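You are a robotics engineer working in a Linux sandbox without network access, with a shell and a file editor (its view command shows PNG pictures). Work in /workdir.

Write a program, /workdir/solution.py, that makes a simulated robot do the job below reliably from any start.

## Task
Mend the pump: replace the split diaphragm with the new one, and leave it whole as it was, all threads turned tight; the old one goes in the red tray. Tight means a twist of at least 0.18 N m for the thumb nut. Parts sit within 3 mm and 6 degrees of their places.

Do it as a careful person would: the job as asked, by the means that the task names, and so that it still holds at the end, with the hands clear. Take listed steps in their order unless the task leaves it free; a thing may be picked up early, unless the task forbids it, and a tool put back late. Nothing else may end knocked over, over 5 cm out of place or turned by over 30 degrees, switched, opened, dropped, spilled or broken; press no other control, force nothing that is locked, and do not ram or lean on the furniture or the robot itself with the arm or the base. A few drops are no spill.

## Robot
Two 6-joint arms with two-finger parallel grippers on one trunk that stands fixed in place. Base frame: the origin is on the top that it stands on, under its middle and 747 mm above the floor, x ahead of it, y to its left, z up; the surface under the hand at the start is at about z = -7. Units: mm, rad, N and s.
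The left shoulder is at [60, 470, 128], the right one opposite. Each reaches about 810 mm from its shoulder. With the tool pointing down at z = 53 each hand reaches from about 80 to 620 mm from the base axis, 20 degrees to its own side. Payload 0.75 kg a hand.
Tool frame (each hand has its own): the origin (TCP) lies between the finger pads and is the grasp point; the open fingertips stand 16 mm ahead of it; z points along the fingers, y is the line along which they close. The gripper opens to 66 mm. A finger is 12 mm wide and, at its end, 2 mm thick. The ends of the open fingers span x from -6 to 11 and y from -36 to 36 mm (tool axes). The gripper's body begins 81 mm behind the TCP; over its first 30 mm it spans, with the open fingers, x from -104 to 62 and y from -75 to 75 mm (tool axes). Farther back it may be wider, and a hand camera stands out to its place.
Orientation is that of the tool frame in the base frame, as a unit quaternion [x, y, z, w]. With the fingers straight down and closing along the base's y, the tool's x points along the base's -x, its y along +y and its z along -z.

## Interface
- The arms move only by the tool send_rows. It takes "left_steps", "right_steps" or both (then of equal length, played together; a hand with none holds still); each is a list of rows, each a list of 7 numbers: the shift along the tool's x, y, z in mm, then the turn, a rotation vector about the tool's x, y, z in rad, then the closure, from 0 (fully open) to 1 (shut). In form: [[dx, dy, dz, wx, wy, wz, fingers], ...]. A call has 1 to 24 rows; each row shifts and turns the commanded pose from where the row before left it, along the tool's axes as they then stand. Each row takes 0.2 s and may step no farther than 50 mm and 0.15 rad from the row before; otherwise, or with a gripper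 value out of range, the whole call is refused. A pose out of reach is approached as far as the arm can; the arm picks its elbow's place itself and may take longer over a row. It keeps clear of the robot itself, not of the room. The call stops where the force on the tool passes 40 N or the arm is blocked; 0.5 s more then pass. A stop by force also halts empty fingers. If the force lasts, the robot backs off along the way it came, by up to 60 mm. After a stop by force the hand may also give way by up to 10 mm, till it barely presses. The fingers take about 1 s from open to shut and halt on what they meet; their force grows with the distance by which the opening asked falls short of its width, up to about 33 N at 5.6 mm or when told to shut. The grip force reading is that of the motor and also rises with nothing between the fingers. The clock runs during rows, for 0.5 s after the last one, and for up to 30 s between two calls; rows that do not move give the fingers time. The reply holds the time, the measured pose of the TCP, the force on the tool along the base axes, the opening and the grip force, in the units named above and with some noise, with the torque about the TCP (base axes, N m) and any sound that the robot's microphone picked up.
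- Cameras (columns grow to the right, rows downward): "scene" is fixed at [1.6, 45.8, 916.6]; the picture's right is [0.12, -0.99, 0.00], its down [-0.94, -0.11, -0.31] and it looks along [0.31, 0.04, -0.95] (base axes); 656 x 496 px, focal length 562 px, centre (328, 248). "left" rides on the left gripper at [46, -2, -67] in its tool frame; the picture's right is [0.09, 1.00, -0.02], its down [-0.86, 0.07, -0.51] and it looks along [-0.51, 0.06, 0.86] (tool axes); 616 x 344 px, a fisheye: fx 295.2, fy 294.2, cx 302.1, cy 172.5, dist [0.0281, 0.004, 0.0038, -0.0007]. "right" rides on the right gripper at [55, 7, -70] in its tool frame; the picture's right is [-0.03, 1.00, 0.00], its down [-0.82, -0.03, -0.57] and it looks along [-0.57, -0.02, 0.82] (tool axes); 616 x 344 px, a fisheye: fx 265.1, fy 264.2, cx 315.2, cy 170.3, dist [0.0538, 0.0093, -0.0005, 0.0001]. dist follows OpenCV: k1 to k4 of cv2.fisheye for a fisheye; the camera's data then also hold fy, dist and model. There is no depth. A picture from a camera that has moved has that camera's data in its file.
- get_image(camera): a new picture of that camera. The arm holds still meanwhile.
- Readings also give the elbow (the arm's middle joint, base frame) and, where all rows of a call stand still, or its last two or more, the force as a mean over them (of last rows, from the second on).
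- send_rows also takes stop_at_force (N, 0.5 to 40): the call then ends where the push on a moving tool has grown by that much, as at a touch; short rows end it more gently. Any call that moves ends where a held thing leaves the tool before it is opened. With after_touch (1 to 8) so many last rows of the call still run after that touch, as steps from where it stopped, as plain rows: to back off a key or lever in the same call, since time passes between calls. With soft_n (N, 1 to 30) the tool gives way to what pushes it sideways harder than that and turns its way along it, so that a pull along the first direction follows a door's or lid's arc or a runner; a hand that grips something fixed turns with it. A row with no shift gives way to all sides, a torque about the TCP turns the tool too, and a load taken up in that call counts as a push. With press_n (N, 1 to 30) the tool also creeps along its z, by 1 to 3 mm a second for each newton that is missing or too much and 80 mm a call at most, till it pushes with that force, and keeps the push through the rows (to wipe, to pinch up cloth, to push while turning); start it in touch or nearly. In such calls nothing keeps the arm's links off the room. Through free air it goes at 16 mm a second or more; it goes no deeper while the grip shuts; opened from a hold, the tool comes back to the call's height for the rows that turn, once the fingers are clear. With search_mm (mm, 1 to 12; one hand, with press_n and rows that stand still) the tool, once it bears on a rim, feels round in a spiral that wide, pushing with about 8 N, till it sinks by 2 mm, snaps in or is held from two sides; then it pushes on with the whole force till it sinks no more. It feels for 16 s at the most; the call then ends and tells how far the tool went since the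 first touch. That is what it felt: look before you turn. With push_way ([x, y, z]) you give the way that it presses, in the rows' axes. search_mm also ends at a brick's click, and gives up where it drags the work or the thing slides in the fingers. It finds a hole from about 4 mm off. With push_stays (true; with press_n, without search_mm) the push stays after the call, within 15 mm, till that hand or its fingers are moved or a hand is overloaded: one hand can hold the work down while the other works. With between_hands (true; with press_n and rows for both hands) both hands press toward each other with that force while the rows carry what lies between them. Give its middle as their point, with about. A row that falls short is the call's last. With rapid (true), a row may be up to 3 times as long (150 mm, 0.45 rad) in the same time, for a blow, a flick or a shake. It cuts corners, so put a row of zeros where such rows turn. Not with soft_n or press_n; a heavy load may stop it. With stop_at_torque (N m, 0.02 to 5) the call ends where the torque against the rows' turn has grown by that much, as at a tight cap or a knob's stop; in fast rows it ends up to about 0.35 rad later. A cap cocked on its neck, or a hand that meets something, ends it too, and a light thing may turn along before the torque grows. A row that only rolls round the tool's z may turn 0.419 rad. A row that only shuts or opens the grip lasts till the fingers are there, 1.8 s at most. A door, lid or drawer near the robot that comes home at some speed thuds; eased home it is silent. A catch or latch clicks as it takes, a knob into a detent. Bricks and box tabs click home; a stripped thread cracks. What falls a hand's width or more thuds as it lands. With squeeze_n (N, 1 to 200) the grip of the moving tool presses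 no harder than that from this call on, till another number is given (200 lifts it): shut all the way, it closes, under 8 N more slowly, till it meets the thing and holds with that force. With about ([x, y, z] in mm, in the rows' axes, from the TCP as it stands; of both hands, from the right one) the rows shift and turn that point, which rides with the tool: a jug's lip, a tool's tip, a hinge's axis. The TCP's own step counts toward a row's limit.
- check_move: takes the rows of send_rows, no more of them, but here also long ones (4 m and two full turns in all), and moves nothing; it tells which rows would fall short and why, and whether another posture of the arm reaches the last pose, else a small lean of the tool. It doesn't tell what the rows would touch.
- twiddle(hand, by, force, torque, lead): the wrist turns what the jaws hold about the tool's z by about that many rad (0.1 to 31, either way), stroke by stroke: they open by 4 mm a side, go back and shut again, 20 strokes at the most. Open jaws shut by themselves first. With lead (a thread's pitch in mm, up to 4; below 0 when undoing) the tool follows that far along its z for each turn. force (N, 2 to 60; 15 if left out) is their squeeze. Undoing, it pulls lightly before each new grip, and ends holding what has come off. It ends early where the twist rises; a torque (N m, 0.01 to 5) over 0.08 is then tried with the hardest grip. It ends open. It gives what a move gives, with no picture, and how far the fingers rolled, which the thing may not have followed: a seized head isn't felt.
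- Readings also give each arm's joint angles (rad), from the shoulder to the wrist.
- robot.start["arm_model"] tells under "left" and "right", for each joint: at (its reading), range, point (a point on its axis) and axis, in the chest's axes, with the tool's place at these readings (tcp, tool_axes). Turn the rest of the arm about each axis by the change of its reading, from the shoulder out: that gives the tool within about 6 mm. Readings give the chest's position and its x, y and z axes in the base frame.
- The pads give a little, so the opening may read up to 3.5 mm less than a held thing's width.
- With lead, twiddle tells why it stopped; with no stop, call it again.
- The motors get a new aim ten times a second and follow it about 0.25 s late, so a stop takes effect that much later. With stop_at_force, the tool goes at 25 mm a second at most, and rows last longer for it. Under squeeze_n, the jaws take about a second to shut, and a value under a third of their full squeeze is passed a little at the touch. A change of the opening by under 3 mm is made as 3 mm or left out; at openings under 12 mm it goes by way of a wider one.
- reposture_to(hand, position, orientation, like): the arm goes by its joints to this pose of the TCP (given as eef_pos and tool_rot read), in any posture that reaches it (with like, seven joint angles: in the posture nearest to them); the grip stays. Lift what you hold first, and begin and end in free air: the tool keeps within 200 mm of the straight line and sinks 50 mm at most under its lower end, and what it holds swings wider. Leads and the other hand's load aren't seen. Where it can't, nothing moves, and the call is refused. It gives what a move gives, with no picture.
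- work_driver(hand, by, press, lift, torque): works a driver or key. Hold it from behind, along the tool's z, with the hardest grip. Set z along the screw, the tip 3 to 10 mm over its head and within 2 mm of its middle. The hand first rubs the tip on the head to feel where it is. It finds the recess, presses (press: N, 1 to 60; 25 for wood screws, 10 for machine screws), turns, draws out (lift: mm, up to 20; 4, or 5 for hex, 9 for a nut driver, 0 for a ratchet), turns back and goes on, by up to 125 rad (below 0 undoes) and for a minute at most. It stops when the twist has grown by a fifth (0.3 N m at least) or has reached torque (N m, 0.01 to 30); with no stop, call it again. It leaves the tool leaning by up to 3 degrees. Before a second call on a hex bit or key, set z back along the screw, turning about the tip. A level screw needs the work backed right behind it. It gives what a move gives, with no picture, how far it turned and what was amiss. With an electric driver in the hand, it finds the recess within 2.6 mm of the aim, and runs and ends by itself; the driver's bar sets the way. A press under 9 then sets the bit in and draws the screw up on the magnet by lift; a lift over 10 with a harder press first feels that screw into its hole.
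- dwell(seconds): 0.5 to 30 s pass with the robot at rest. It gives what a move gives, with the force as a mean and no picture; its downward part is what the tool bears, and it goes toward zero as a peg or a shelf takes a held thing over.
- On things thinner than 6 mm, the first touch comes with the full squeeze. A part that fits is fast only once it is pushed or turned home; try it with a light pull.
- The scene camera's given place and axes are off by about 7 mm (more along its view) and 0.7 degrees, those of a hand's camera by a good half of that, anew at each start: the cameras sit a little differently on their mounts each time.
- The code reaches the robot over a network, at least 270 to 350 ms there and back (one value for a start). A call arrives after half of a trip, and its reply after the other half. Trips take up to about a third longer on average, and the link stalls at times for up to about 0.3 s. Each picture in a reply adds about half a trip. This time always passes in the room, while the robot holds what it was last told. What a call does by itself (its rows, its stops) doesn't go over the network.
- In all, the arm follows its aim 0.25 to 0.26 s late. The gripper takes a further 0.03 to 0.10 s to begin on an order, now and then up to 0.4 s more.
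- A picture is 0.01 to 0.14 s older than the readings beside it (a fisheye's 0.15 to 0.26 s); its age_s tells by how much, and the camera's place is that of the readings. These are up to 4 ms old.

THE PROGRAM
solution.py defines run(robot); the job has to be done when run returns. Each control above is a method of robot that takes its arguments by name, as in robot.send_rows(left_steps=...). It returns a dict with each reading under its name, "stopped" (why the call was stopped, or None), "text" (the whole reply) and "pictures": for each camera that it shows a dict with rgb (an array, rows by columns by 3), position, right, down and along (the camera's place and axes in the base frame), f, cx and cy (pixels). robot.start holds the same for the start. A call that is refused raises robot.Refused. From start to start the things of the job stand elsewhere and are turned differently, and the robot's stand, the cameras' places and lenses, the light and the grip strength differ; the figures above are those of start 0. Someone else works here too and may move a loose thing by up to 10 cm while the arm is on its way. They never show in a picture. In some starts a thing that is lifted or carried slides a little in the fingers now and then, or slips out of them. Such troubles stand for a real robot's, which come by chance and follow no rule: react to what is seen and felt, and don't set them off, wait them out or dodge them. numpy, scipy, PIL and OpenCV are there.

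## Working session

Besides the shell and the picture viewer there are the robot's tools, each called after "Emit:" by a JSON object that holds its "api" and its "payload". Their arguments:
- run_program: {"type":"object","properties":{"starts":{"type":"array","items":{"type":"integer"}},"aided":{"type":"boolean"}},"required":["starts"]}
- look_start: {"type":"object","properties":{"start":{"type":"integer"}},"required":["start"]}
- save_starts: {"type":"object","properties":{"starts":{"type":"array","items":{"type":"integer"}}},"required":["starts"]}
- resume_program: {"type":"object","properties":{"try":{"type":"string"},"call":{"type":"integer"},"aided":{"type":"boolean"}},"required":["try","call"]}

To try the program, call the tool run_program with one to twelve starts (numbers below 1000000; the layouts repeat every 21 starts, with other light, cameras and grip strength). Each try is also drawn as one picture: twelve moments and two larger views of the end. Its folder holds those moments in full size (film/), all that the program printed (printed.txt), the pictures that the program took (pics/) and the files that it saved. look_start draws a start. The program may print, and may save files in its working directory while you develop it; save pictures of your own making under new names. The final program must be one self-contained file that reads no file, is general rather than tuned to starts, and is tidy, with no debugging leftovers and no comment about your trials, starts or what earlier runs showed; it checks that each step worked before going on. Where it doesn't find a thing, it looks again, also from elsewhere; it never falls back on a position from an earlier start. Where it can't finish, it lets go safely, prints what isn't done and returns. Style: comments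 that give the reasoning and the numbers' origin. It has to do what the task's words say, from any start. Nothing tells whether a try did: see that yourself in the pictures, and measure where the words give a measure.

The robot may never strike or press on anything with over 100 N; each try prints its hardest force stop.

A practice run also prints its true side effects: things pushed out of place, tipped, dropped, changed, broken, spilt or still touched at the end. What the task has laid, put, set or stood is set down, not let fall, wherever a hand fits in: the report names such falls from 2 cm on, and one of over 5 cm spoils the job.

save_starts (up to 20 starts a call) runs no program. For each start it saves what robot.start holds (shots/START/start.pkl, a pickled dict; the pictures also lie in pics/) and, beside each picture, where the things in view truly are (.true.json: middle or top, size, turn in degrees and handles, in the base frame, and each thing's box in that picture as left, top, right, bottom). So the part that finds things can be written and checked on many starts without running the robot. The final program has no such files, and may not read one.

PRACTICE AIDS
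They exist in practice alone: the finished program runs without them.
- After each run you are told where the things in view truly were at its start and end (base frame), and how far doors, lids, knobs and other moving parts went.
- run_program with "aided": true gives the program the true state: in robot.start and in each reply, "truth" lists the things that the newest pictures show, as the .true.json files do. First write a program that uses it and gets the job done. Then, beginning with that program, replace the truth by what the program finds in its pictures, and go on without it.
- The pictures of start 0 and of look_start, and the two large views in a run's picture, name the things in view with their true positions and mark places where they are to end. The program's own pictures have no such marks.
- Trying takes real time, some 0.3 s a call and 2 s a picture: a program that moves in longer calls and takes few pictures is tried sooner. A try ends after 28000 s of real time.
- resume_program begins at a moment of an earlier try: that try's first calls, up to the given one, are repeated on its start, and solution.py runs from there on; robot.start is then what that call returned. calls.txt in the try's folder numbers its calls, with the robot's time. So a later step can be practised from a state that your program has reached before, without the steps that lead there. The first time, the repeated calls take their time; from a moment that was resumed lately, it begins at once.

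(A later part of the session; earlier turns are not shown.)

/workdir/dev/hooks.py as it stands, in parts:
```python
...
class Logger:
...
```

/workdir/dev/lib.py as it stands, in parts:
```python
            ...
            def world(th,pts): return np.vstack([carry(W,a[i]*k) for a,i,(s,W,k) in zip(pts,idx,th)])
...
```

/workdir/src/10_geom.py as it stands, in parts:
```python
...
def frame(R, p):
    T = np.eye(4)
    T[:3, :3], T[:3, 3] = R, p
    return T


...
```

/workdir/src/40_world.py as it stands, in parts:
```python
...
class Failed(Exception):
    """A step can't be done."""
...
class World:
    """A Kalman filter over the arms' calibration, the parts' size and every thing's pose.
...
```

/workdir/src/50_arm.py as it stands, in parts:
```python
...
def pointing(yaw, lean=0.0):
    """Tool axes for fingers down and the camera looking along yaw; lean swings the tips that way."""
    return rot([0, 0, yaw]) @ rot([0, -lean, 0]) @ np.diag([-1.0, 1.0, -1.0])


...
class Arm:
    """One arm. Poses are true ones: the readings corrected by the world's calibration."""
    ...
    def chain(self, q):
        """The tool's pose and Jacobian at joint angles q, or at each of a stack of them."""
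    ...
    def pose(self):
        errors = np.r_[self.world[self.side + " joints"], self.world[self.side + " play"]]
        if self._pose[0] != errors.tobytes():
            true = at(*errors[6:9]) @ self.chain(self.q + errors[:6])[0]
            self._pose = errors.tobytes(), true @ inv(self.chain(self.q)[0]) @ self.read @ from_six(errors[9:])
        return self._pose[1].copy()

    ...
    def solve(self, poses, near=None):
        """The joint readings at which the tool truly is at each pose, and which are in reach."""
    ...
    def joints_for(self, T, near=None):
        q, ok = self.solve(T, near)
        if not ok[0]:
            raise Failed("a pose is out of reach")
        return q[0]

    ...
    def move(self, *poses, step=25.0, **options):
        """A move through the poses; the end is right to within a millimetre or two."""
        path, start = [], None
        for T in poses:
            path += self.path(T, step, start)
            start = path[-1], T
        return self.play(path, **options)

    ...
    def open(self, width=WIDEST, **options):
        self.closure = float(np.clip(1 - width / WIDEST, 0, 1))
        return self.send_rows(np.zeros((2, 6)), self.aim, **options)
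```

```bash
cd /workdir && cat src/50_arm.py
```

```text
# ---------------------------------------------------------------- the arms

JOINTS = [0, 1, 3, 4, 5, 6]        # the third of the seven readings is a fixed joint
# Half of the band within which friction holds each joint while its aim moves (rad).
STICK = np.array([0.0025, 0.001, 0.007, 0.0025, 0.004, 0.0025])
SHOULDER = np.eye(6)[1]
STIFFNESS = np.array([43, 265, 227, 78, 37, 10.4])      # N m per rad
RUN_UP = np.array([-0.012, -0.02, -0.025, 0, 0, -0.025])   # each about twice that joint's jump
MIDDLING = np.array([0, 0.2, 1.7, 0, 1.27, 0])              # fingers down, 44 cm out
WIDEST = 66.0


def pointing(yaw, lean=0.0):
    """Tool axes for fingers down and the camera looking along yaw; lean swings the tips that way."""
    return rot([0, 0, yaw]) @ rot([0, -lean, 0]) @ np.diag([-1.0, 1.0, -1.0])


def leaning(way, lean, roll):
    """Tool axes with the tips swung toward the heading `way`, then rolled about themselves."""
    return pointing(way, lean) @ rot([0, 0, -roll])


def gaps_between(some, others):
    """The least gap between each of some sets of balls and each of the others."""
    flat = others.reshape(-1, 4)
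    return np.array([((cdist(balls[:, :3], flat[:, :3]) - balls[:, 3:]).min(0) - flat[:, 3])
                     .reshape(len(others), -1).min(1) for balls in some])


class Arm:
    """One arm. Poses are true ones: the readings corrected by the world's calibration."""

    def __init__(self, robot, world, side):
        self.robot, self.world, self.side = robot, world, side
        start, model = robot.start, robot.start["arm_model"][side]
        chest = np.array(start["chest position"])
        self.zero, self.limits = np.array(model["at"])[JOINTS], np.array(model["range"])[JOINTS]
        self.pivots, self.axes = np.array(model["point"])[JOINTS] + chest, unit(np.array(model["axis"])[JOINTS])
        spins = [np.cross(np.eye(3), axis) for axis in self.axes]
        self.twists = np.array([np.pad(np.c_[K, -K @ p], ((0, 1), (0, 0))) for K, p in zip(spins, self.pivots)])
        self.home = frame(Rotation.from_matrix(np.transpose(model["tool_axes"])).as_matrix(),
                          np.array(model["tcp"]) + chest)
        self.take(start)
        self.stated_mount = inv(self.read) @ Picture(start["pictures"][side]).read
        self.closure = 0.0
        self.forget_aim()
        world.arms[side] = self
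        # The readings err by an offset in each joint, larger in the wrist, and a shift of the foot.
        world.reset(side + " joints", [0.012, 0.012, 0.012, 0.04, 0.04, 0.045, 5, 5, 4])
        world.reset(side + " mount", [4, 4, 5, 0.005, 0.005, 0.005])
        self.shake()

    def shake(self):
        """What the calibration leaves unexplained is new after every move."""
        self.world.reset(self.side + " play", [0.25, 0.25, 0.3, 0.002, 0.002, 0.002])

    def take(self, reply):
        side = self.side
        self.read = frame(Rotation.from_quat(reply[side + "_tool_rot"]).as_matrix(), reply[side + "_eef_pos"])
        coarse = np.array(reply[side + "_joint angles"])[JOINTS]
        # The position is read more finely than the joints, so it sharpens their angles.
        T, J = self.chain(coarse)
        self.q = coarse + J[:3].T @ np.linalg.solve(J[:3] @ J[:3].T + 3e3 * np.eye(3), self.read[:3, 3] - T[:3, 3])
        self.width = reply[side + "_grip_width"]
        self.force = np.array(reply[side + "_contact_force"])
        self._pose = None, None

    def chain(self, q):
        """The tool's pose and Jacobian at joint angles q, or at each of a stack of them."""
        angle = (q - self.zero)[..., None, None]
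        turns = np.eye(4) + np.sin(angle) * self.twists + (1 - np.cos(angle)) * (self.twists @ self.twists)
        for i in range(1, 6):
            turns[..., i, :, :] = turns[..., i - 1, :, :] @ turns[..., i, :, :]
        T = turns[..., 5, :, :] @ self.home
        axes, pivots = (np.einsum("...ijk,ik->...ij", turns[..., :3, :3], v) for v in (self.axes, self.pivots))
        levers = T[..., None, :3, 3] - pivots - turns[..., :3, 3]
        return T, np.concatenate([np.cross(axes, levers), axes], -1).swapaxes(-1, -2)

    @property
    def pose(self):
        errors = np.r_[self.world[self.side + " joints"], self.world[self.side + " play"]]
        if self._pose[0] != errors.tobytes():
            true = at(*errors[6:9]) @ self.chain(self.q + errors[:6])[0]
            self._pose = errors.tobytes(), true @ inv(self.chain(self.q)[0]) @ self.read @ from_six(errors[9:])
        return self._pose[1].copy()

    @property
    def mount(self):
        return self.stated_mount @ from_six(self.world[self.side + " mount"])

    def balls(self, q, width=None):
        """The hand and forearm at a stack of joint readings, as balls in the base frame."""
        errors = self.world[self.side + " joints"]
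        T, J = self.chain(np.atleast_2d(q) + errors[:6])
        finger = FINGER_BALLS + [0, (self.width if width is None else width) / 2, 0, 0]
        hand = np.vstack([finger, finger * [1, -1, 1, 1], [*carry(self.stated_mount, [0, 0, -10]), 15], BODY_BALLS])
        places = carry(at(*errors[6:]) @ T, hand[:, :3])
        places = np.hstack([places, places[:, -1:] + FOREARM[:, :1] * J[:, None, 3:, 3]])
        return np.dstack([places, np.broadcast_to(np.r_[hand[:, 3], FOREARM[:, 1]], places.shape[:2])])

    def solve(self, poses, near=None):
        """The joint readings at which the tool truly is at each pose, and which are in reach."""
        errors = self.world[self.side + " joints"]
        poses = at(*-errors[6:]) @ np.reshape(poses, (-1, 4, 4))
        if near is None:                                  # a middling posture, swung round to the pose
            near = np.tile(MIDDLING, (len(poses), 1))
            near[:, 0] = self.bearing(poses[:, :3, 3]) * np.sign(self.axes[0, 2])
            rest = self.chain(near)[0].swapaxes(1, 2)[:, :2, :3] @ poses[:, :3, :2]
            near[:, 5] = np.arctan2(rest[:, 0, 1] - rest[:, 1, 0], rest[:, 0, 0] + rest[:, 1, 1]) * np.sign(self.axes[5, 2])
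        q = np.atleast_2d(near) + errors[:6]
        for _ in range(14):
            now, J = self.chain(q)
            miss = np.c_[(poses - now)[:, :3, 3], np.cross(now[:, :3, :3], poses[:, :3, :3], axis=1).sum(2) / 2]
            step = np.linalg.solve(J + 1e-9 * np.eye(6), miss[..., None])[..., 0]
            longest = np.abs(step).max(1)
            q = q + step / np.maximum(1, longest / 0.4)[:, None]
            if longest.max() < 1e-4:
                break
        q = wrap(q - errors[:6])
        # A nearly straight elbow or wrist makes the arm hard to aim, so those are kept bent.
        margin = np.array([0.05, 0.05, 0.25, 0.05, 0.05, 0.03])
        fits = np.all((q > self.limits[:, 0] + margin) & (q < self.limits[:, 1] - margin), 1)
        return q, fits & (longest < 1e-3) & (abs(q[:, 3]) < 1.3) & (q[:, 4] > 0.3)

    def joints_for(self, T, near=None):
        q, ok = self.solve(T, near)
        if not ok[0]:
            raise Failed("a pose is out of reach")
        return q[0]

    def bearing(self, point):
        """The heading from the shoulder to a point."""
        return np.arctan2(point[..., 1] - self.pivots[0, 1], point[..., 0] - self.pivots[0, 0])

    def call(self, control, **arguments):
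        reply = getattr(self.robot, control)(**arguments)
        for arm in self.world.arms.values():
            arm.take(reply)
        self.shake()
        log("call", self, control, arguments, reply)  #DEV
        return reply

    def look(self):
        picture = Picture(self.robot.get_image(camera=self.side)["pictures"][self.side])
        picture.name = self.side
        self.read, self._pose = picture.read @ inv(self.stated_mount), (None, None)
        log("picture", picture)  #DEV
        return picture

    def slack(self, q):
        """Half of the band within which friction holds each joint; the shoulder's grows with reach."""
        reach = np.linalg.norm(self.chain(q)[0][:2, 3] - self.pivots[0, :2])
        return STICK + 4e-5 * reach * SHOULDER

    def lead(self, q, edge):
        """How far the aims must be ahead of q; edge is where in its band each joint is (-1 to 1)."""
        return self.bias + (edge - SHOULDER) * self.slack(q)

    def forget_aim(self):
        """The robot has set the commanded pose to the measured one."""
        self.aim, self.bias, self.pressing = self.q.copy(), 0.01 * SHOULDER, False
        self.edge = SHOULDER - self.bias / self.slack(self.q)

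    def send(self, aims, **options):
        """Plays joint aims, one row for each, or more where a row can't be that long."""
        rows, last = [], self.chain(self.aim)[0]
        for aim in aims:
            T = self.chain(aim)[0]
            step = to_six(inv(last) @ T)
            n = int(max(np.linalg.norm(step[:3]) / 49, np.linalg.norm(step[3:]) / 0.148)) + 1
            rows += [np.r_[rot(step[3:] * i / n).T @ step[:3], step[3:]] / n for i in range(n)]
            last = T
        return self.send_rows(rows, aims[-1], **options)

    def send_rows(self, rows, aim, **options):
        for i in range(0, len(rows), 24):
            steps = {self.side + "_steps": [np.r_[row, self.closure].round(6).tolist() for row in rows[i:i + 24]]}
            for arm in self.world.arms.values():
                if arm.pressing and arm is not self:      # rows of zeros keep its push alive
                    steps[arm.side + "_steps"] = [[0.0] * 6 + [arm.closure]] * len(rows[i:i + 24])
            reply = self.call("send_rows", **steps, **options)
            if reply["stopped"]:
                break
        self.aim = np.array(aim)
        for arm in self.world.arms.values():
            if "now the measured one" in reply["text"] or not arm.pressing and (
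                    arm is not self or np.abs(arm.aim - arm.q).max() > 0.25):
                arm.forget_aim()
        return reply

    def press(self, force):
        """Bears down with the fingertips. The aims are set off joint by joint, by torque over
        stiffness; an aim that merely lay lower would push a leaning hand sideways as hard."""
        T, J = self.chain(self.q)
        lever = J[2] + np.cross(J[3:].T, TIP * T[:3, 2])[:, 2]
        give = -force * lever / 1000 / STIFFNESS
        self.edge = np.clip(give / 0.005, -1, 1)
        aim = self.q + give + self.lead(self.q, self.edge)
        self.pressing = True
        reply = self.send(np.linspace(self.aim, aim, 5)[[1, 2, 3, 4, 4]])
        self.pressing &= force > 0
        return reply

    def play(self, path, learn=0.6, **options):
        """Takes the joints along a path, leading each by its friction, and learns from the miss."""
        aims, first, last, edge = [], self.q, self.q, self.edge
        for q in path:
            edge = np.where(abs(q - last) > 0.0004, np.sign(q - last), edge)
            aims.append(q + self.lead(q, edge))
            last = q
        # Left at the edge of its band a joint creeps on, so the aims ease off at the end.
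        self.edge = np.clip(edge, -0.5, 0.5)
        reply = self.send(aims + [aims[-1], last + self.lead(last, self.edge)], **options)
        if learn and not reply["stopped"]:
            stuck = (abs(edge) == 1) & (abs(self.q - first) < 0.3 * abs(last - first))
            self.bias = self.bias + np.clip(learn * (last - self.q), -0.02, 0.02) + 0.001 * stuck * edge
        log("move", self, last)  #DEV
        return reply

    def path(self, T, step, start=None):
        """Joint readings along the straight line to T, with the wrist rolling the way it can."""
        q, first = (self.q, self.pose) if start is None else start
        goal = self.joints_for(T)
        if goal is None:
            raise Failed("a pose is out of reach")
        errors = self.world[self.side + " joints"]
        n = int(max(np.linalg.norm(T[:3, 3] - first[:3, 3]) / step, np.abs(goal - q)[3:].max() / 0.13)) + 1
        path = []
        for t in np.arange(1, n) / n:
            between = q + t * (goal - q)
            R = self.chain(between + errors[:6])[0][:3, :3]
            exact = self.joints_for(frame(R, first[:3, 3] + t * (T[:3, 3] - first[:3, 3])), between)
            path.append(between if exact is None or abs(exact[5] - between[5]) > 1.5 else exact)
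        return path + [goal]

    def move(self, *poses, step=25.0, **options):
        """A move through the poses; the end is right to within a millimetre or two."""
        path, start = [], None
        for T in poses:
            path += self.path(T, step, start)
            start = path[-1], T
        return self.play(path, **options)

    def settle(self, T, side=0.7, height=0.8, point=(0, 0, TIP), tries=8):
        """Nudges the joints until a point of the tool is where it would be with the tool at T."""
        for _ in range(tries):
            now = self.pose
            gap = carry(T, point) - carry(now, point)
            log("gap", gap)  #DEV
            if (np.hypot(*gap[:2]) < side and abs(gap[2]) < height
                    and np.linalg.norm(rotvec(T[:3, :3] @ now[:3, :3].T)) < 0.02):
                return True
            goal = self.joints_for(T, self.q)
            if goal is None:
                raise Failed("a pose is out of reach")
            # The big joints can't make tiny steps, so the wrist makes up for what they would do.
            step, J = goal - self.q, self.chain(self.q)[1]
            J = J[:3] + np.cross(J[3:].T, now[:3, :3] @ point).T
            step[abs(step) < [0.004, 0, 0.005, 0, 0, 0.008]] = 0
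            step[[1, 3, 4]] += np.linalg.solve(J[:, [1, 3, 4]], gap - J @ step)
            if abs(step[1] * J[2, 1]) < 0.7 * height:
                step[1] = 0
                step[3:5] += np.linalg.solve(J[:2, 3:5], (gap - J @ step)[:2])
            step[3:5] *= abs(step[3:5]) > min(0.002, 0.9 * abs(step[3:5]).max())
            self.play([self.q + step])
        return False

    def home_in(self, goal, point, side=0.5, tries=6):
        """Brings the joints to goal more finely than nudges can. A joint at rest breaks loose with a
        jump worth 2 mm, so all take the same run-up from above, until its end has been learnt."""
        T, J = self.chain(goal)
        J = J[:3] + np.cross(J[3:].T, T[:3, :3] @ point).T
        away = RUN_UP.copy()
        away[3:5] = np.linalg.solve(J[:2, 3:5], -J[:2] @ away)
        for _ in range(tries):
            self.play([goal + part * away for part in (0.5, 1, 1, 0.65, 0.3, 0)], learn=0.4)
            miss = J @ (self.q - goal)
            log("gap", -miss)  #DEV
            if np.hypot(*miss[:2]) < side and abs(miss[2]) < 1.2:
                break

    def roll(self, angle, speed=0.4, **options):
        """Turns the last joint alone; positive is anticlockwise seen from above."""
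        n = int(abs(angle) / speed) + 1
        aim = self.aim + np.eye(6)[5] * angle * np.sign(self.axes[5, 2])
        return self.send_rows([[0, 0, 0, 0, 0, -angle / n]] * n, aim, **options)

    def open(self, width=WIDEST, **options):
        self.closure = float(np.clip(1 - width / WIDEST, 0, 1))
        return self.send_rows(np.zeros((2, 6)), self.aim, **options)
```

```bash
cd /workdir && cat dev/hooks.py dev/build.py dev/fake.py dev/an18.py dev/lay.py dev/lib2.py dev/mont.py
```

```text
# ======== development harness
import pickle, os, sys, time
np.set_printoptions(precision=1, suppress=True, linewidth=220)
class Logger:
    def __init__(s,robot,n=0):
        s._r=robot; s.Refused=robot.Refused; s.start=robot.start; s._f=open('log.pkl','wb'); s.n=n; s._put('start',{},robot.start); s.truth=robot.start.get('truth')
        global LOG,OUT; LOG=s; OUT=open('out.txt','w',buffering=1); os.makedirs('ov',exist_ok=True); s.pic=None
    def _put(s,n,kw,r):
        r=dict(r,n=s.n); r['pictures']={c:dict(p,rgb=cv2.imencode('.png',p['rgb'])[1]) for c,p in r.get('pictures',{}).items()}
        pickle.dump((n,kw,r),s._f); s._f.flush()
    def note(s,**kw): pickle.dump(('note',kw,{'pictures':{},'n':s.n}),s._f); s._f.flush()
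    def __getattr__(s,n):
        if n.startswith('_'): raise AttributeError(n)
        def f(**kw):
            flush_pic()
            r=getattr(s._r,n)(**kw); s.n+=1; s._put(n,kw,r); s.truth=r.get('truth') or s.truth; return r
        return f
def say(*a): print(LOG.n,*a,file=OUT)
def extra(r):
    return [l for l in r['text'].split('\n') if not l.startswith(('clock','left_','right_','chest','left joints allow','right joints allow'))]
def world_state(w):
    return dict(x=w.x.copy(),doubt=w.doubt.copy(),where=dict(w.where),things={k:(next((n for n,v in globals().items() if v is t.shape),t.shape.solids),t.scaled,t.parent,t.anchor) for k,t in w.things.items()},
      arms={k:{a:b for a,b in vars(v).items() if a not in('robot','world')} for k,v in w.arms.items()})
def world_from(d,robot=None):
    w=World(); w.x,w.doubt,w.where=d['x'].copy(),d['doubt'].copy(),dict(d['where'])
    for k,(sh,sc,pa,an) in d['things'].items():
        t=w.things[k]=Thing(globals()[sh] if isinstance(sh,str) else Shape(sh),sc); t.parent,t.anchor=pa,an
    for k,v in d['arms'].items():
        a=w.arms[k]=Arm.__new__(Arm); vars(a).update(v); a.robot,a.world=robot,w
    return w
def overlay(p,k=2):
    im=cv2.resize((255*(p.rgb[...,::-1]/255)**0.75).astype(np.uint8),None,fx=k,fy=k,interpolation=cv2.INTER_CUBIC)
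    for ed in p.fits:
        for a,s,kn in zip(ed['uv'],ed['sup'],ed['known']): cv2.circle(im,tuple(np.round((a+.5)*k-.5).astype(int)),1,((0,255,0) if kn else (255,255,0)) if s>0.3 else (0,0,255) if kn else (255,0,255),-1)
    return im
def flush_pic():
    p=LOG.pic
    if p is not None:
        cv2.imwrite(f'ov/{p.n:04d}.jpg',overlay(p),[1,92]); LOG.pic=None; LOG.note(after=world_state(WORLD))
def truth_err(name):
    key={'pump':'air pump','cover':'pump cover','nut':'thumb nut','new':'new diaphragm','old':'split diaphragm','tray':'red tray','board':'spares board','keeper':'arm keeper','lever':'magnet arm'}.get(name.split()[0],name.split()[0])
    c=[t for t in (LOG.truth or []) if t['name']==key and 'centre' in t]
    if not c: return ''
    T=WORLD.pose(name); so=WORLD.things[name].shape.solids; s=WORLD.size
    m=carry(T,s*np.array([-6 if name=='pump' else ((so[:,1]-so[:,3]).min()+(so[:,1]+so[:,3]).max())/2,0,(so[:,6].max()+(0 if name=='pump' else so[:,5].min()))/2]))
    t=min(c,key=lambda t:np.linalg.norm(m-t['centre'])); return f"| err {m-t['centre']} tilt {t['tilt']} yaw {t['yaw']}"
TRUTHNAME={'cap':'cap','lever':'arm'}
def log(kind,*a):
    if kind=='picture': a[0].fits=[]; a[0].n=LOG.n; LOG.pic=a[0]; LOG.note(before=world_state(WORLD))
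    elif kind=='see':
        p,name,share=a; t=''
        if name in WORLD.things:
            T=WORLD.pose(name); rel=inv(WORLD.pose(WORLD.things[name].parent))@T
            t=f"at {T[:3,3]} yaw {np.degrees(heading(T)):.1f} tilt {np.degrees(np.arccos(min(1,T[2,2]))):.1f} in {WORLD.things[name].parent} {rel[:3,3]} s {WORLD.size:.3f} {truth_err(name)}"
        say(f"   see {name} {share:.2f} |u| {np.linalg.norm(p.fits[-1]['u']) if p.fits else 0:.1f}",t)
    elif kind=='call':
        arm,c,kw,r=a; say(f"{r['clock']}s {arm.side[0]} {c}",{k:(len(v) if k.endswith('steps') else v) for k,v in kw.items()},arm.pose[:3,3],'F',arm.force,'M',r[arm.side+'_wrist_torque'],'w',arm.width,r[arm.side+'_gripper_force'],r['stopped'] or '',extra(r) or '')
        for o in WORLD.arms.values():
            if o is not arm and o.pressing: say('        other',o.pose[:3,3],'F',o.force)
    elif kind=='move':
        arm,q=a; say('      miss',(arm.chain(arm.q)[0]-arm.chain(q)[0])[:3,3],'dq',1000*(arm.q-q),'lead',1000*(arm.aim-arm.q),'bias',1000*arm.bias,arm.edge)
    else: say('#',kind,*a)
import sys,glob,re
src=''.join(open(f).read() for f in sorted(glob.glob('/workdir/src/*.py')))
if len(sys.argv)>1:
    src+='\n'+open('/workdir/dev/hooks.py').read()+''.join(open(f).read() if f.endswith('.py') else f+'\n' for f in sys.argv[1:])
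else:
    src=''.join(l for l in src.splitlines(True) if '#DEV' not in l).rstrip()+'\n'
compile(src,'solution.py','exec')
open('/workdir/solution.py','w').write(src)
from lib2 import *
import json
class Fake:
    def __init__(s,k): s.start=pickle.load(open(f'/workdir/shots/{k}/start.pkl','rb'))
def truth(k):
    T={}
    for g in glob.glob(f'/workdir/shots/{k}/pics/*.true.json'):
        d=json.load(open(g)); d=d if isinstance(d,list) else d.get('things',d)
        for t in d:
            if 'centre' in t: T.setdefault(t['name'],t)
    return T
def fake(k):
    r=Fake(k); w=World(); return w,Arm(r,w,'left'),Arm(r,w,'right')
from fake import *
ims=[]
for k in range(20):
    w,L,R=fake(k); p=Picture(L.robot.start['pictures']['scene']); p.name='scene'; p.fits=[]; T=truth(k); t0=time.time()
    w.add('stand',STAND,'table',np.eye(4),False); o=[]
    closed=[box(-80,80,-29,29,12,61,'cover')]+[disc(x,0,12.4,61,74,'brass') for x in (-68,68)]
    for n,key,marks,H in (('leaflet','air pump leaflet',MARKS['leaflet'],np.arange(-126,-53,3)),('pump','pump cover',closed,np.arange(-180,0,4)),('tray','red tray',MARKS['tray'],np.arange(0,180,10)),('new','new diaphragm',MARKS['new diaphragm'],[0])):
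        if n in('leaflet','pump'): P=Plan(w,p)
        c=list(P.search(marks,np.radians(H),(300,100),900))
        if n=='leaflet' and c: w.add(n,LEAFLET,'table',c[0][1],False)
        e=(carry(c[0][1],[0,96*(n=='leaflet'),0])[:2]-T[key]['centre'][:2]).round() if key in T and c else '?'
        o.append(f"{n} {[round(float(a),2) for a,_ in c[:3]]} {e} {wrap(np.degrees(heading(c[0][1]))-T[key]['yaw'],180) if key in T and c and n!='new' else 0:.0f}")
        if c: o[-1]+=''; ims.append(None) if 0 else 0; p.__dict__.setdefault('pts',[]).append(c[0][1][:2,3])
    print(k,*o,'%.1fs'%(time.time()-t0),L.pose[:3,3].round(),R.pose[:3,3].round(),sep=' | ',flush=True)
    im=P.flat(p.rgb)[...,::-1].astype(np.uint8); im[~P.bare()]//=np.array([1,2,1],np.uint8); im=np.ascontiguousarray(im[::-1,::-1])
    for a in p.pts: cv2.circle(im,(int((660-a[1])/2),int((620-a[0])/2)),4,(0,255,0),-1)
    ims.append(im)
mont(ims,'/workdir/view/a.jpg',4,.9)
import json,glob,numpy as np
np.set_printoptions(precision=0,suppress=True,linewidth=200)
for k in range(21):
    f=glob.glob(f'/workdir/shots/{k}/pics/*.true.json')
    T={}
    for g in f:
        d=json.load(open(g)); d=d if isinstance(d,list) else d.get('things',d)
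        for t in d:
            if 'centre' in t: T.setdefault(t['name'],t)
    o=[k]
    for n in ('pump cover','red tray','spares board','new diaphragm','air pump leaflet'):
        t=T.get(n); o.append(f"{n.split()[-1][:5]} {np.array(t['centre'][:2])} {t['yaw']:.0f}" if t else '-')
    if 'pump cover' in T:
        c=np.array(T['pump cover']['centre'][:2]); dl=c-[60,470]; dr=c-[60,-470]
        o.append(f"dL {np.hypot(*dl):.0f} azL {np.degrees(np.arctan2(dl[1],dl[0]))-T['pump cover']['yaw']:.0f} dR {np.hypot(*dr):.0f} azR {np.degrees(np.arctan2(dr[1],dr[0]))-T['pump cover']['yaw']:.0f} s {T['pump cover']['size'][0]/160:.2f}")
    print(*o,sep=' | ')
from lib import *
import glob
for f in sorted(glob.glob('/workdir/src/*.py'))+['/workdir/dev/hooks.py']: exec(open(f).read())
_log=log
def log(*a): pass
def views(run,lo=0,hi=1e9,which='after'):
    L=load(glob.glob(f'/workdir/runs/{run}*/log.pkl')[0]); out={}; p=None
    for n,kw,r in L:
        if n=='get_image':
            p=Picture(r['pictures'][kw['camera']]); p.name=kw['camera']; p.truth=r.get('truth'); p.n=r['n']; p.fits=[]
            if lo<=p.n<=hi: out[p.n]=p
        elif n=='note' and p is not None:
            for k in ('before','after'):
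                if k in kw: setattr(p,k,kw[k])
    for p in out.values():
        p.w=world_from(getattr(p,which,p.before)); p.T=p.w.camera(p); p.hidden=p.w.hidden_by_arms(p)
    return out
def grid2(im,k,x0,y1,g=0.8):
    im=(255*(np.nan_to_num(np.array(im))/255)**g).astype(np.uint8)
    for x in range(int(np.ceil(x0/10))*10,int(x0+im.shape[1]/k),10): im[::6,int((x-x0)*k)]=(0,160,0); cv2.putText(im,str(x),(int((x-x0)*k)+2,im.shape[0]-3),0,.4,(255,0,0))
    for y in range(int(y1//10)*10,int(y1-im.shape[0]/k),-10): im[int((y1-y)*k),::6]=(0,160,0); cv2.putText(im,str(y),(2,int((y1-y)*k)-2),0,.4,(255,0,0))
    return im
import sys, cv2, numpy as np
def mont(files, out, cols=3, scale=1.0, labels=None):
    ims=[]
    for i,f in enumerate(files):
        im=cv2.imread(f) if isinstance(f,str) else f.copy()
        if scale!=1: im=cv2.resize(im,None,fx=scale,fy=scale,interpolation=cv2.INTER_AREA if scale<1 else cv2.INTER_CUBIC)
        lab=labels[i] if labels else (f if isinstance(f,str) else str(i))
        cv2.putText(im,str(lab)[-40:],(3,14),0,0.45,(0,255,255),1)
        ims.append(im)
    h=max(i.shape[0] for i in ims); w=max(i.shape[1] for i in ims)
    rows=(len(ims)+cols-1)//cols
    M=np.zeros((rows*h,cols*w,3),np.uint8)
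    for k,i in enumerate(ims):
        M[k//cols*h:k//cols*h+i.shape[0],k%cols*w:k%cols*w+i.shape[1]]=i
    cv2.imwrite(out,M)
if __name__=='__main__':
    mont(sys.argv[4:],sys.argv[1],int(sys.argv[2]),float(sys.argv[3]))
```

```bash
cd /workdir && cat dev/e1.py dev/e2.py dev/an16.py; ls src_old; python3 dev/lay.py
```

```text
def view(arm,target,yaw,dist,lean=0,roll=0):
    R=pointing(yaw,lean)@rot([roll,0,0]); M=arm.mount
    d=R@unit(np.array([-0.3,0,0.95]))
    return frame(R,target-d*dist-R@M[:3,3])
def ck(name):
    flush_pic(); pickle.dump((LOG.n,world_state(WORLD)),open(f'ck_{name}.pkl','wb')); print('ck',name,LOG.n)
def tr(*only):
    for t in LOG.truth:
        if 'tilt' in t and 'leaflet' not in t['name'] and (any(o in t['name'] for o in only) if only else t['name'] not in ('red tray','spares board','air pump leaflet')): say('   T',t['name'],t['centre'],t['size'],'yaw',t['yaw'],'tilt',t['tilt'],t['foot_top_z'])
def resume(robot,path):
    global WORLD
    n,d=pickle.load(open('/workdir/runs/'+path,'rb')); robot=Logger(robot,n); w=WORLD=world_from(d,robot)
    for a in w.arms.values(): a.pressing=getattr(a,'pressing',False)
    return w,w.arms['left'],w.arms['right']
def look(arm,*names):
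    p=arm.look()
    for n in names: arm.world.see(p,n)
    return p
def begin(robot):
    global WORLD
    robot=Logger(robot); w=WORLD=World(); L=Arm(robot,w,'left'); R=Arm(robot,w,'right')
    T={t['name']:t for t in robot.start['truth']}; c=T['pump cover']; yaw=np.radians(c['yaw'])
    w.reset('size',[0.02],c['size'][0]/160)
    w.add('pump',CHASSIS,'table',at(*c['centre'][:2],0,yaw),shift=1,turn=.01)
    w.add('cover',COVER,'pump',at(z=DECK))
    for n,x in (('nut a',-68),('nut b',68)): w.add(n,NUT,'pump',at(x,0,62),lift=1,shift=.1)
    R.move(frame(pointing(0),[280,-420,260]))
    L.move(frame(pointing(-.5),[200,240,120]))
    for g in (66,30): L.open(g); w.see_fingers(L.look())
    L.open()
    mid=carry(w.pose('pump'),[0,0,50])
    for dy,dist,lean,roll in ((1.5,200,0,0),(1.3,150,.35,0),(0.6,160,-.2,.3),(0,180,.3,0),(-.7,160,0,-.3),(-1.5,150,.3,0),(0,170,0,0)):
        L.move(view(L,mid,yaw+dy,dist,lean,roll)); look(L,'cover','nut a','nut b')
    ck('cal'); return w,L,R
def put_down(w,L,n,goal,width):
    G=lambda dz:at(z=dz)@goal@inv(inv(L.pose)@w.pose(n))
    L.move(G(max(20,w.pose(n)[2,3]-goal[2,3])),G(12)); look(L,n); L.move(G(1),step=4); L.move(G(-1),learn=False); look(L,n); tr()
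    L.open(width); w.hand_to(n,'table',shift=1,lift=1,turn=.02); L.move(at(z=110)@L.pose); look(L,n); tr()
def pick(w,L,n,yaw,up,width):
    G=lambda dz:frame(pointing(yaw),carry(w.pose(n),[0,0,up])+[0,0,dz])@at(-2.5,0,-TIP)
    L.open(width); L.move(G(130),G(70)); look(L,n); L.move(G(22)); look(L,n); L.move(G(0),step=6); L.settle(G(0),side=1.2); look(L,n); L.open(0)
    w.hand_to(n,'left',shift=1,lift=.3,tilt=.01,turn=.03); L.move(at(z=110)@L.pose); look(L,n)
def rel(n):
    key={'cover':'pump cover','nut':'thumb nut','new':'new diaphragm','keeper':'arm keeper','lever':'magnet arm'}[n.split()[0]]
    say('   rel',np.round((inv(WORLD.pose('pump'))@WORLD.pose(n))[:3,3]/WORLD.size,2).tolist()); tr(key,'air pump')
def peck(w,L,n,seat,engage,off,others=('pump',),yaw=None,depth=3.5):
    s=w.size
    if yaw is None: yaw=heading(w.pose(n))-heading(w.pose('pump'))
    grip=lambda:inv(L.pose)@w.pose(n)
    G=lambda dz:w.pose('pump')@at(*(np.array(seat)*s+[*off,dz]),yaw)@inv(grip())
    L.move(G(engage*s+2.5),step=6); look(L,n,*others); L.settle(G(engage*s+2.5),side=.45,point=grip()[:3,3]); look(L,n,*others); say('PECK',off); rel(n)
    L.move(G(engage*s-depth),step=2,learn=False); w.loosen(n,shift=(.5,.05),lift=.3,tilt=(.005,.03)); w.loosen('pump',shift=.4,turn=.003); look(L,*others,n); rel(n)
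    return (inv(w.pose('pump'))@w.pose(n))[2,3]-s*(seat[2]+engage),G
def probe(w,L,n,seat,entry,off,point=(0,0,0),others=('pump',),yaw=None,hover=2.5,depth=4):
    s=w.size
    if yaw is None: yaw=heading(w.pose(n))-heading(w.pose('pump'))
    grip=lambda:inv(L.pose)@w.pose(n)
    G=lambda dz:w.pose('pump')@at(*(np.array(seat)*s+[*off,dz]),yaw)@inv(grip())
    for k in range(2):
        q=L.joints_for(G(entry*s)); down=SHOULDER/-L.chain(q)[1][2,1]
        L.home_in(q-hover*down,carry(grip(),point),tries=(2,5)[k]); look(L,n,*others); rel(n)
    say('PROBE',off,np.degrees(heading(w.pose(n))-heading(w.pose('pump'))))
    z=lambda:(inv(w.pose('pump'))@w.pose(n))[2,3]-s*(seat[2]+entry)
    L.play([L.q+t*(z()+depth)*down for t in (.3,.6,1)],learn=0); rel(n)
    w.loosen(n,shift=(.3,.05),lift=.3,tilt=(.005,.05)); w.loosen('pump',shift=.4,turn=.003); look(L,*others,n); rel(n); say('SUNK',z())
    return z(),G
def run(robot):
    w,L,R=resume(robot,'027_start17/ck_s5.pkl'); s=w.size; n='nut a'
    az=np.arctan2(*(carry(w.pose('pump'),[-68*s,0,0])[:2]-L.pivots[0,:2])[::-1])
    L.open(36); L.roll(5.6); w.put(n,'pump',at(-68,-.8,61.3),shift=.3)
    G=lambda a,dz=0:frame(pointing(az+a),w.pose(n)[:3,3]+[0,0,TIP+2+dz])
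    p=carry(w.pose('cover'),[56*s,0,49*s]); azr=np.arctan2(*(p[:2]-R.pivots[0,:2])[::-1])
    H=lambda dz:frame(leaning(azr+.6,.6,np.pi),p+[0,0,dz])@at(-3,0,-TIP)
    say('gap',[gap_between(L.balls(L.q+np.eye(6)[5]*a),R.balls(R.joints_for(H(0)),0)) for a in (0,-.5,-1,-1.5,-2)])
    R.open(0); R.move(H(60),H(20)); look(R,'cover'); R.move(H(0),step=4,learn=0); R.press(15)
    w.loosen('pump',shift=1,turn=.01); look(L,'cover',n); L.settle(G(2.8)); L.open(0); ck('held')
    def step(a):
        r0=L.roll(a,speed=.05); r=L.send_rows(np.zeros((3,6)),L.aim); w.loosen('pump',shift=1,turn=.02); look(L,'cover')
        t=min((t for t in LOG.truth if t['name']=='thumb nut'),key=lambda t:-t['centre'][2])
        say('STEP',a,'q %.1f'%np.degrees(L.q[5]),'lag %.3f'%((L.q-L.aim)[5]*10.4),'M',r0['left_wrist_torque'][2],r['left_wrist_torque'],'Fz',L.force[2],'pump %.1f'%np.degrees(heading(w.pose('pump'))),'nut',t['yaw'],t['foot_top_z'],L.width,extra(r0),extra(r))
    for a in (-.3,-.3,-.2): step(a)
    for i in range(14): step(-.1)
    ck('tight')
    for i in range(6): step(.1)
from fake import *
w,L,R=fake(0)
for a in (L,R): print(a.limits.T,a.axes.round(2).tolist(),a.zero,a.chain(MIDDLING)[0],sep='\n')
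w.add('pump',CHASSIS,'table',at(250,50)); w.add('old',OLD,'pump',at(-9,0,22))
def pulls(arm,p,width,name):
    K=list(itertools.product(np.arange(0,360,15),(0,.3,-.3,.55,-.55)))
    P=np.array([frame(pointing(np.radians(y),l),p)@at(-2.5,0,-TIP+3) for y,l in K])
    q,ok=arm.solve(P); ok&=arm.solve(at(z=50)@P)[1]; b=arm.balls(q,width); ok&=(w.room(b+[0,0,2,0],[name])>2.5)&(w.room(b[:,20:])>8)
    return np.array(K)[ok],np.hstack([b[ok],b[ok]+[0,0,25,0]])
def holds(arm,p):
    K=list(itertools.product(np.arange(-1.2,1.3,.4),(.3,.55,.8),np.arange(0,360,45)))
    P=np.array([frame(leaning(arm.bearing(p)+y,l,np.radians(r)),p)@at(-3,0,-TIP) for y,l,r in K])
    q,ok=arm.solve(P); ok&=arm.solve(at(z=50)@P)[1]; b=arm.balls(q,0); ok&=(w.room(b+[0,0,5,0])>2.5)&(w.room(b[:,20:])>8)
    return np.array(K)[ok],b[ok]
for pos in ((220,50),(330,100)):
  for yaw in (-165,-120,-80,-45,-12):
    w.put('pump','table',at(*pos,0,np.radians(yaw))); t=time.time()
    for A,B in ((L,R),(R,L)):
        K,b=pulls(A,carry(w.pose('old'),[0,0,6]),40,'old'); o=[]
        for sp in ((14,0,12),(22,0,12),(18,15,12),(18,-15,12),(44,0,49),(-34,15,12),(-34,-15,12),(-45,0,52.4)):
            H,c=holds(B,carry(w.pose('pump'),sp))
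            o.append('%4.0f'%gaps_between(b,c).max() if len(K) and len(H) else '   -')
        print(pos,yaw,A.side[0],len(K),*o,'%.1fs'%(time.time()-t),flush=True)
00_head.py
10_geom.py
20_shape.py
30_parts.py
40_world.py
50_arm.py
0 | cover [226.  32.] -74 | tray [379. -33.] 60 | board [410. 329.] -56 | diaph [301. 301.] 143 | leafl [590.  83.] -101 | dL 468 azL 5 dR 529 azR 146 s 0.94
1 | cover [197. 199.] -52 | tray [213. -28.] 173 | board [309. 401.] -122 | diaph [204. 479.] 135 | leafl [472. 240.] -103 | dL 304 azL -11 dR 683 azR 130 s 0.98
2 | - | - | - | - | -
3 | cover [284.  69.] -164 | tray [ 299. -142.] -5 | board [503. 204.] 46 | diaph [310. 224.] 176 | leafl [ 522. -106.] -105 | dL 459 azL 103 dR 584 azR 231 s 0.94
4 | cover [334.  68.] -81 | tray [ 386. -107.] -65 | board [309. 310.] -64 | diaph [366. 321.] 157 | leafl [522. 223.] -81 | dL 486 azL 25 dR 604 azR 144 s 1.06
5 | cover [341.  96.] -87 | tray [310. -89.] -39 | board [225. 289.] -95 | diaph [243. 258.] -120 | leafl [547.   4.] -69 | dL 468 azL 34 dR 632 azR 151 s 0.93
6 | - | - | - | - | -
7 | cover [263.  62.] -103 | tray [ 281. -104.] -86 | board [204. 292.] -75 | diaph [302. 238.] -36 | leafl [467. -25.] -96 | dL 456 azL 39 dR 569 azR 172 s 0.94
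8 | cover [331. 333.] -95 | - | board [211. 354.] -90 | diaph [185. 330.] -173 | leafl [467. 138.] -96 | dL 304 azL 68 dR 847 azR 166 s 0.93
9 | cover [160.  69.] -80 | tray [ 257. -109.] 35 | board [210. 258.] -104 | diaph [195. 264.] 99 | leafl [468. 150.] -78 | dL 413 azL 4 dR 548 azR 159 s 1.06
10 | - | - | - | - | -
11 | - | - | - | - | -
12 | cover [275.  49.] -11 | tray [237. -82.] -74 | board [275. 359.] -115 | diaph [265. 330.] -111 | leafl [488. 203.] -94 | dL 473 azL -52 dR 562 azR 78 s 1.06
13 | cover [212.  98.] -76 | tray [ 300. -113.] 20 | board [304. 318.] -105 | diaph [310. 295.] 6 | leafl [517. -23.] -96 | dL 402 azL 8 dR 588 azR 151 s 0.98
14 | cover [232. 151.] -14 | - | board [198. 357.] -141 | diaph [317. 283.] 115 | leafl [491. 198.] -86 | dL 362 azL -48 dR 644 azR 89 s 1.02
15 | - | - | - | - | -
16 | cover [266.  59.] -95 | tray [353. -90.] -84 | board [248. 372.] -142 | diaph [143. 303.] 42 | leafl [507.  96.] -88 | dL 460 azL 32 dR 568 azR 164 s 1.02
17 | cover [217.  59.] -72 | tray [ 356. -136.] -80 | board [251. 265.] -19 | diaph [313. 370.] -102 | leafl [548.  44.] -96 | dL 440 azL 3 dR 552 azR 145 s 1.04
18 | - | - | - | - | -
19 | cover [224. 124.] -80 | - | board [241. 409.] 45 | diaph [404. 409.] -175 | leafl [542. 182.] -98 | dL 383 azL 15 dR 616 azR 155 s 1.01
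20 | - | - | - | - | -
```

View /workdir/start0/pics/000_scene.png

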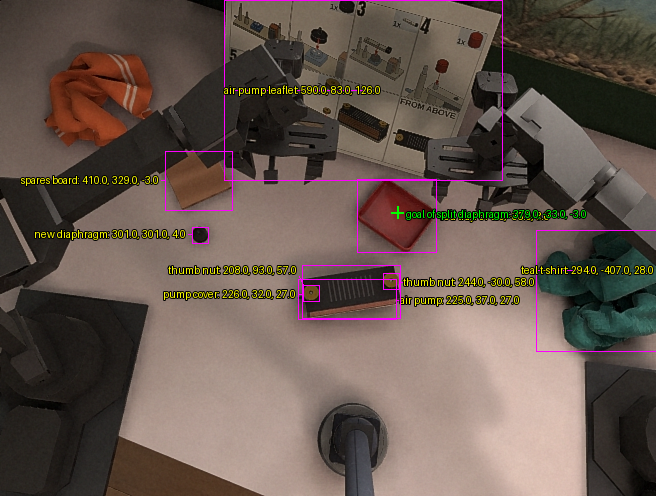

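```bash
cd /workdir && python3 - <<'E'
import re
s=open('src/50_arm.py').read()
s=s.replace('''        goal = self.joints_for(T)
        if goal is None:
            raise Failed("a pose is out of reach")
        errors = self.world[self.side + " joints"]
        n = int(max(np.linalg.norm(T[:3, 3] - first[:3, 3]) / step, np.abs(goal - q)[3:].max() / 0.13)) + 1
        path = []
        for t in np.arange(1, n) / n:
            between = q + t * (goal - q)
            R = self.chain(between + errors[:6])[0][:3, :3]
            exact = self.joints_for(frame(R, first[:3, 3] + t * (T[:3, 3] - first[:3, 3])), between)
            path.append(between if exact is None or abs(exact[5] - between[5]) > 1.5 else exact)
        return path + [goal]
''','''        goal = self.joints_for(T)
        n = int(max(np.linalg.norm(T[:3, 3] - first[:3, 3]) / step, np.abs(goal - q)[3:].max() / 0.13)) + 1
        between = np.linspace(q, goal, n + 1)[1:]
        poses = self.chain(between + self.world[self.side + " joints"][:6])[0]
        poses[:, :3, 3] = np.linspace(first[:3, 3], T[:3, 3], n + 1)[1:]
        exact, ok = self.solve(poses, between)
        return list(np.where((ok & (abs(exact - between)[:, 5] < 1.5))[:, None], exact, between))
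''')
s=s.replace('''            goal = self.joints_for(T, self.q)
            if goal is None:
                raise Failed("a pose is out of reach")
''','''            goal = self.joints_for(T, self.q)
''')
open('src/50_arm.py','w').write(s)
E
cat > dev/e3.py <<'E'
def run(robot):
    global WORLD
    robot=Logger(robot); w=WORLD=World(); L=Arm(robot,w,'left'); R=Arm(robot,w,'right')
    for a,sg in ((L,1),(R,-1)):
        p=a.pose[:3,3]; z=max(p[2],230)
        a.move(frame(pointing(0),[min(p[0],290),p[1],z]),frame(pointing(0),[290,sg*470,z]),frame(pointing(sg*.5),[250,sg*580,240]),step=40)
    robot.get_image(camera='scene')
E
python3 dev/build.py dev/e3.py
```

```text
(no output)
```

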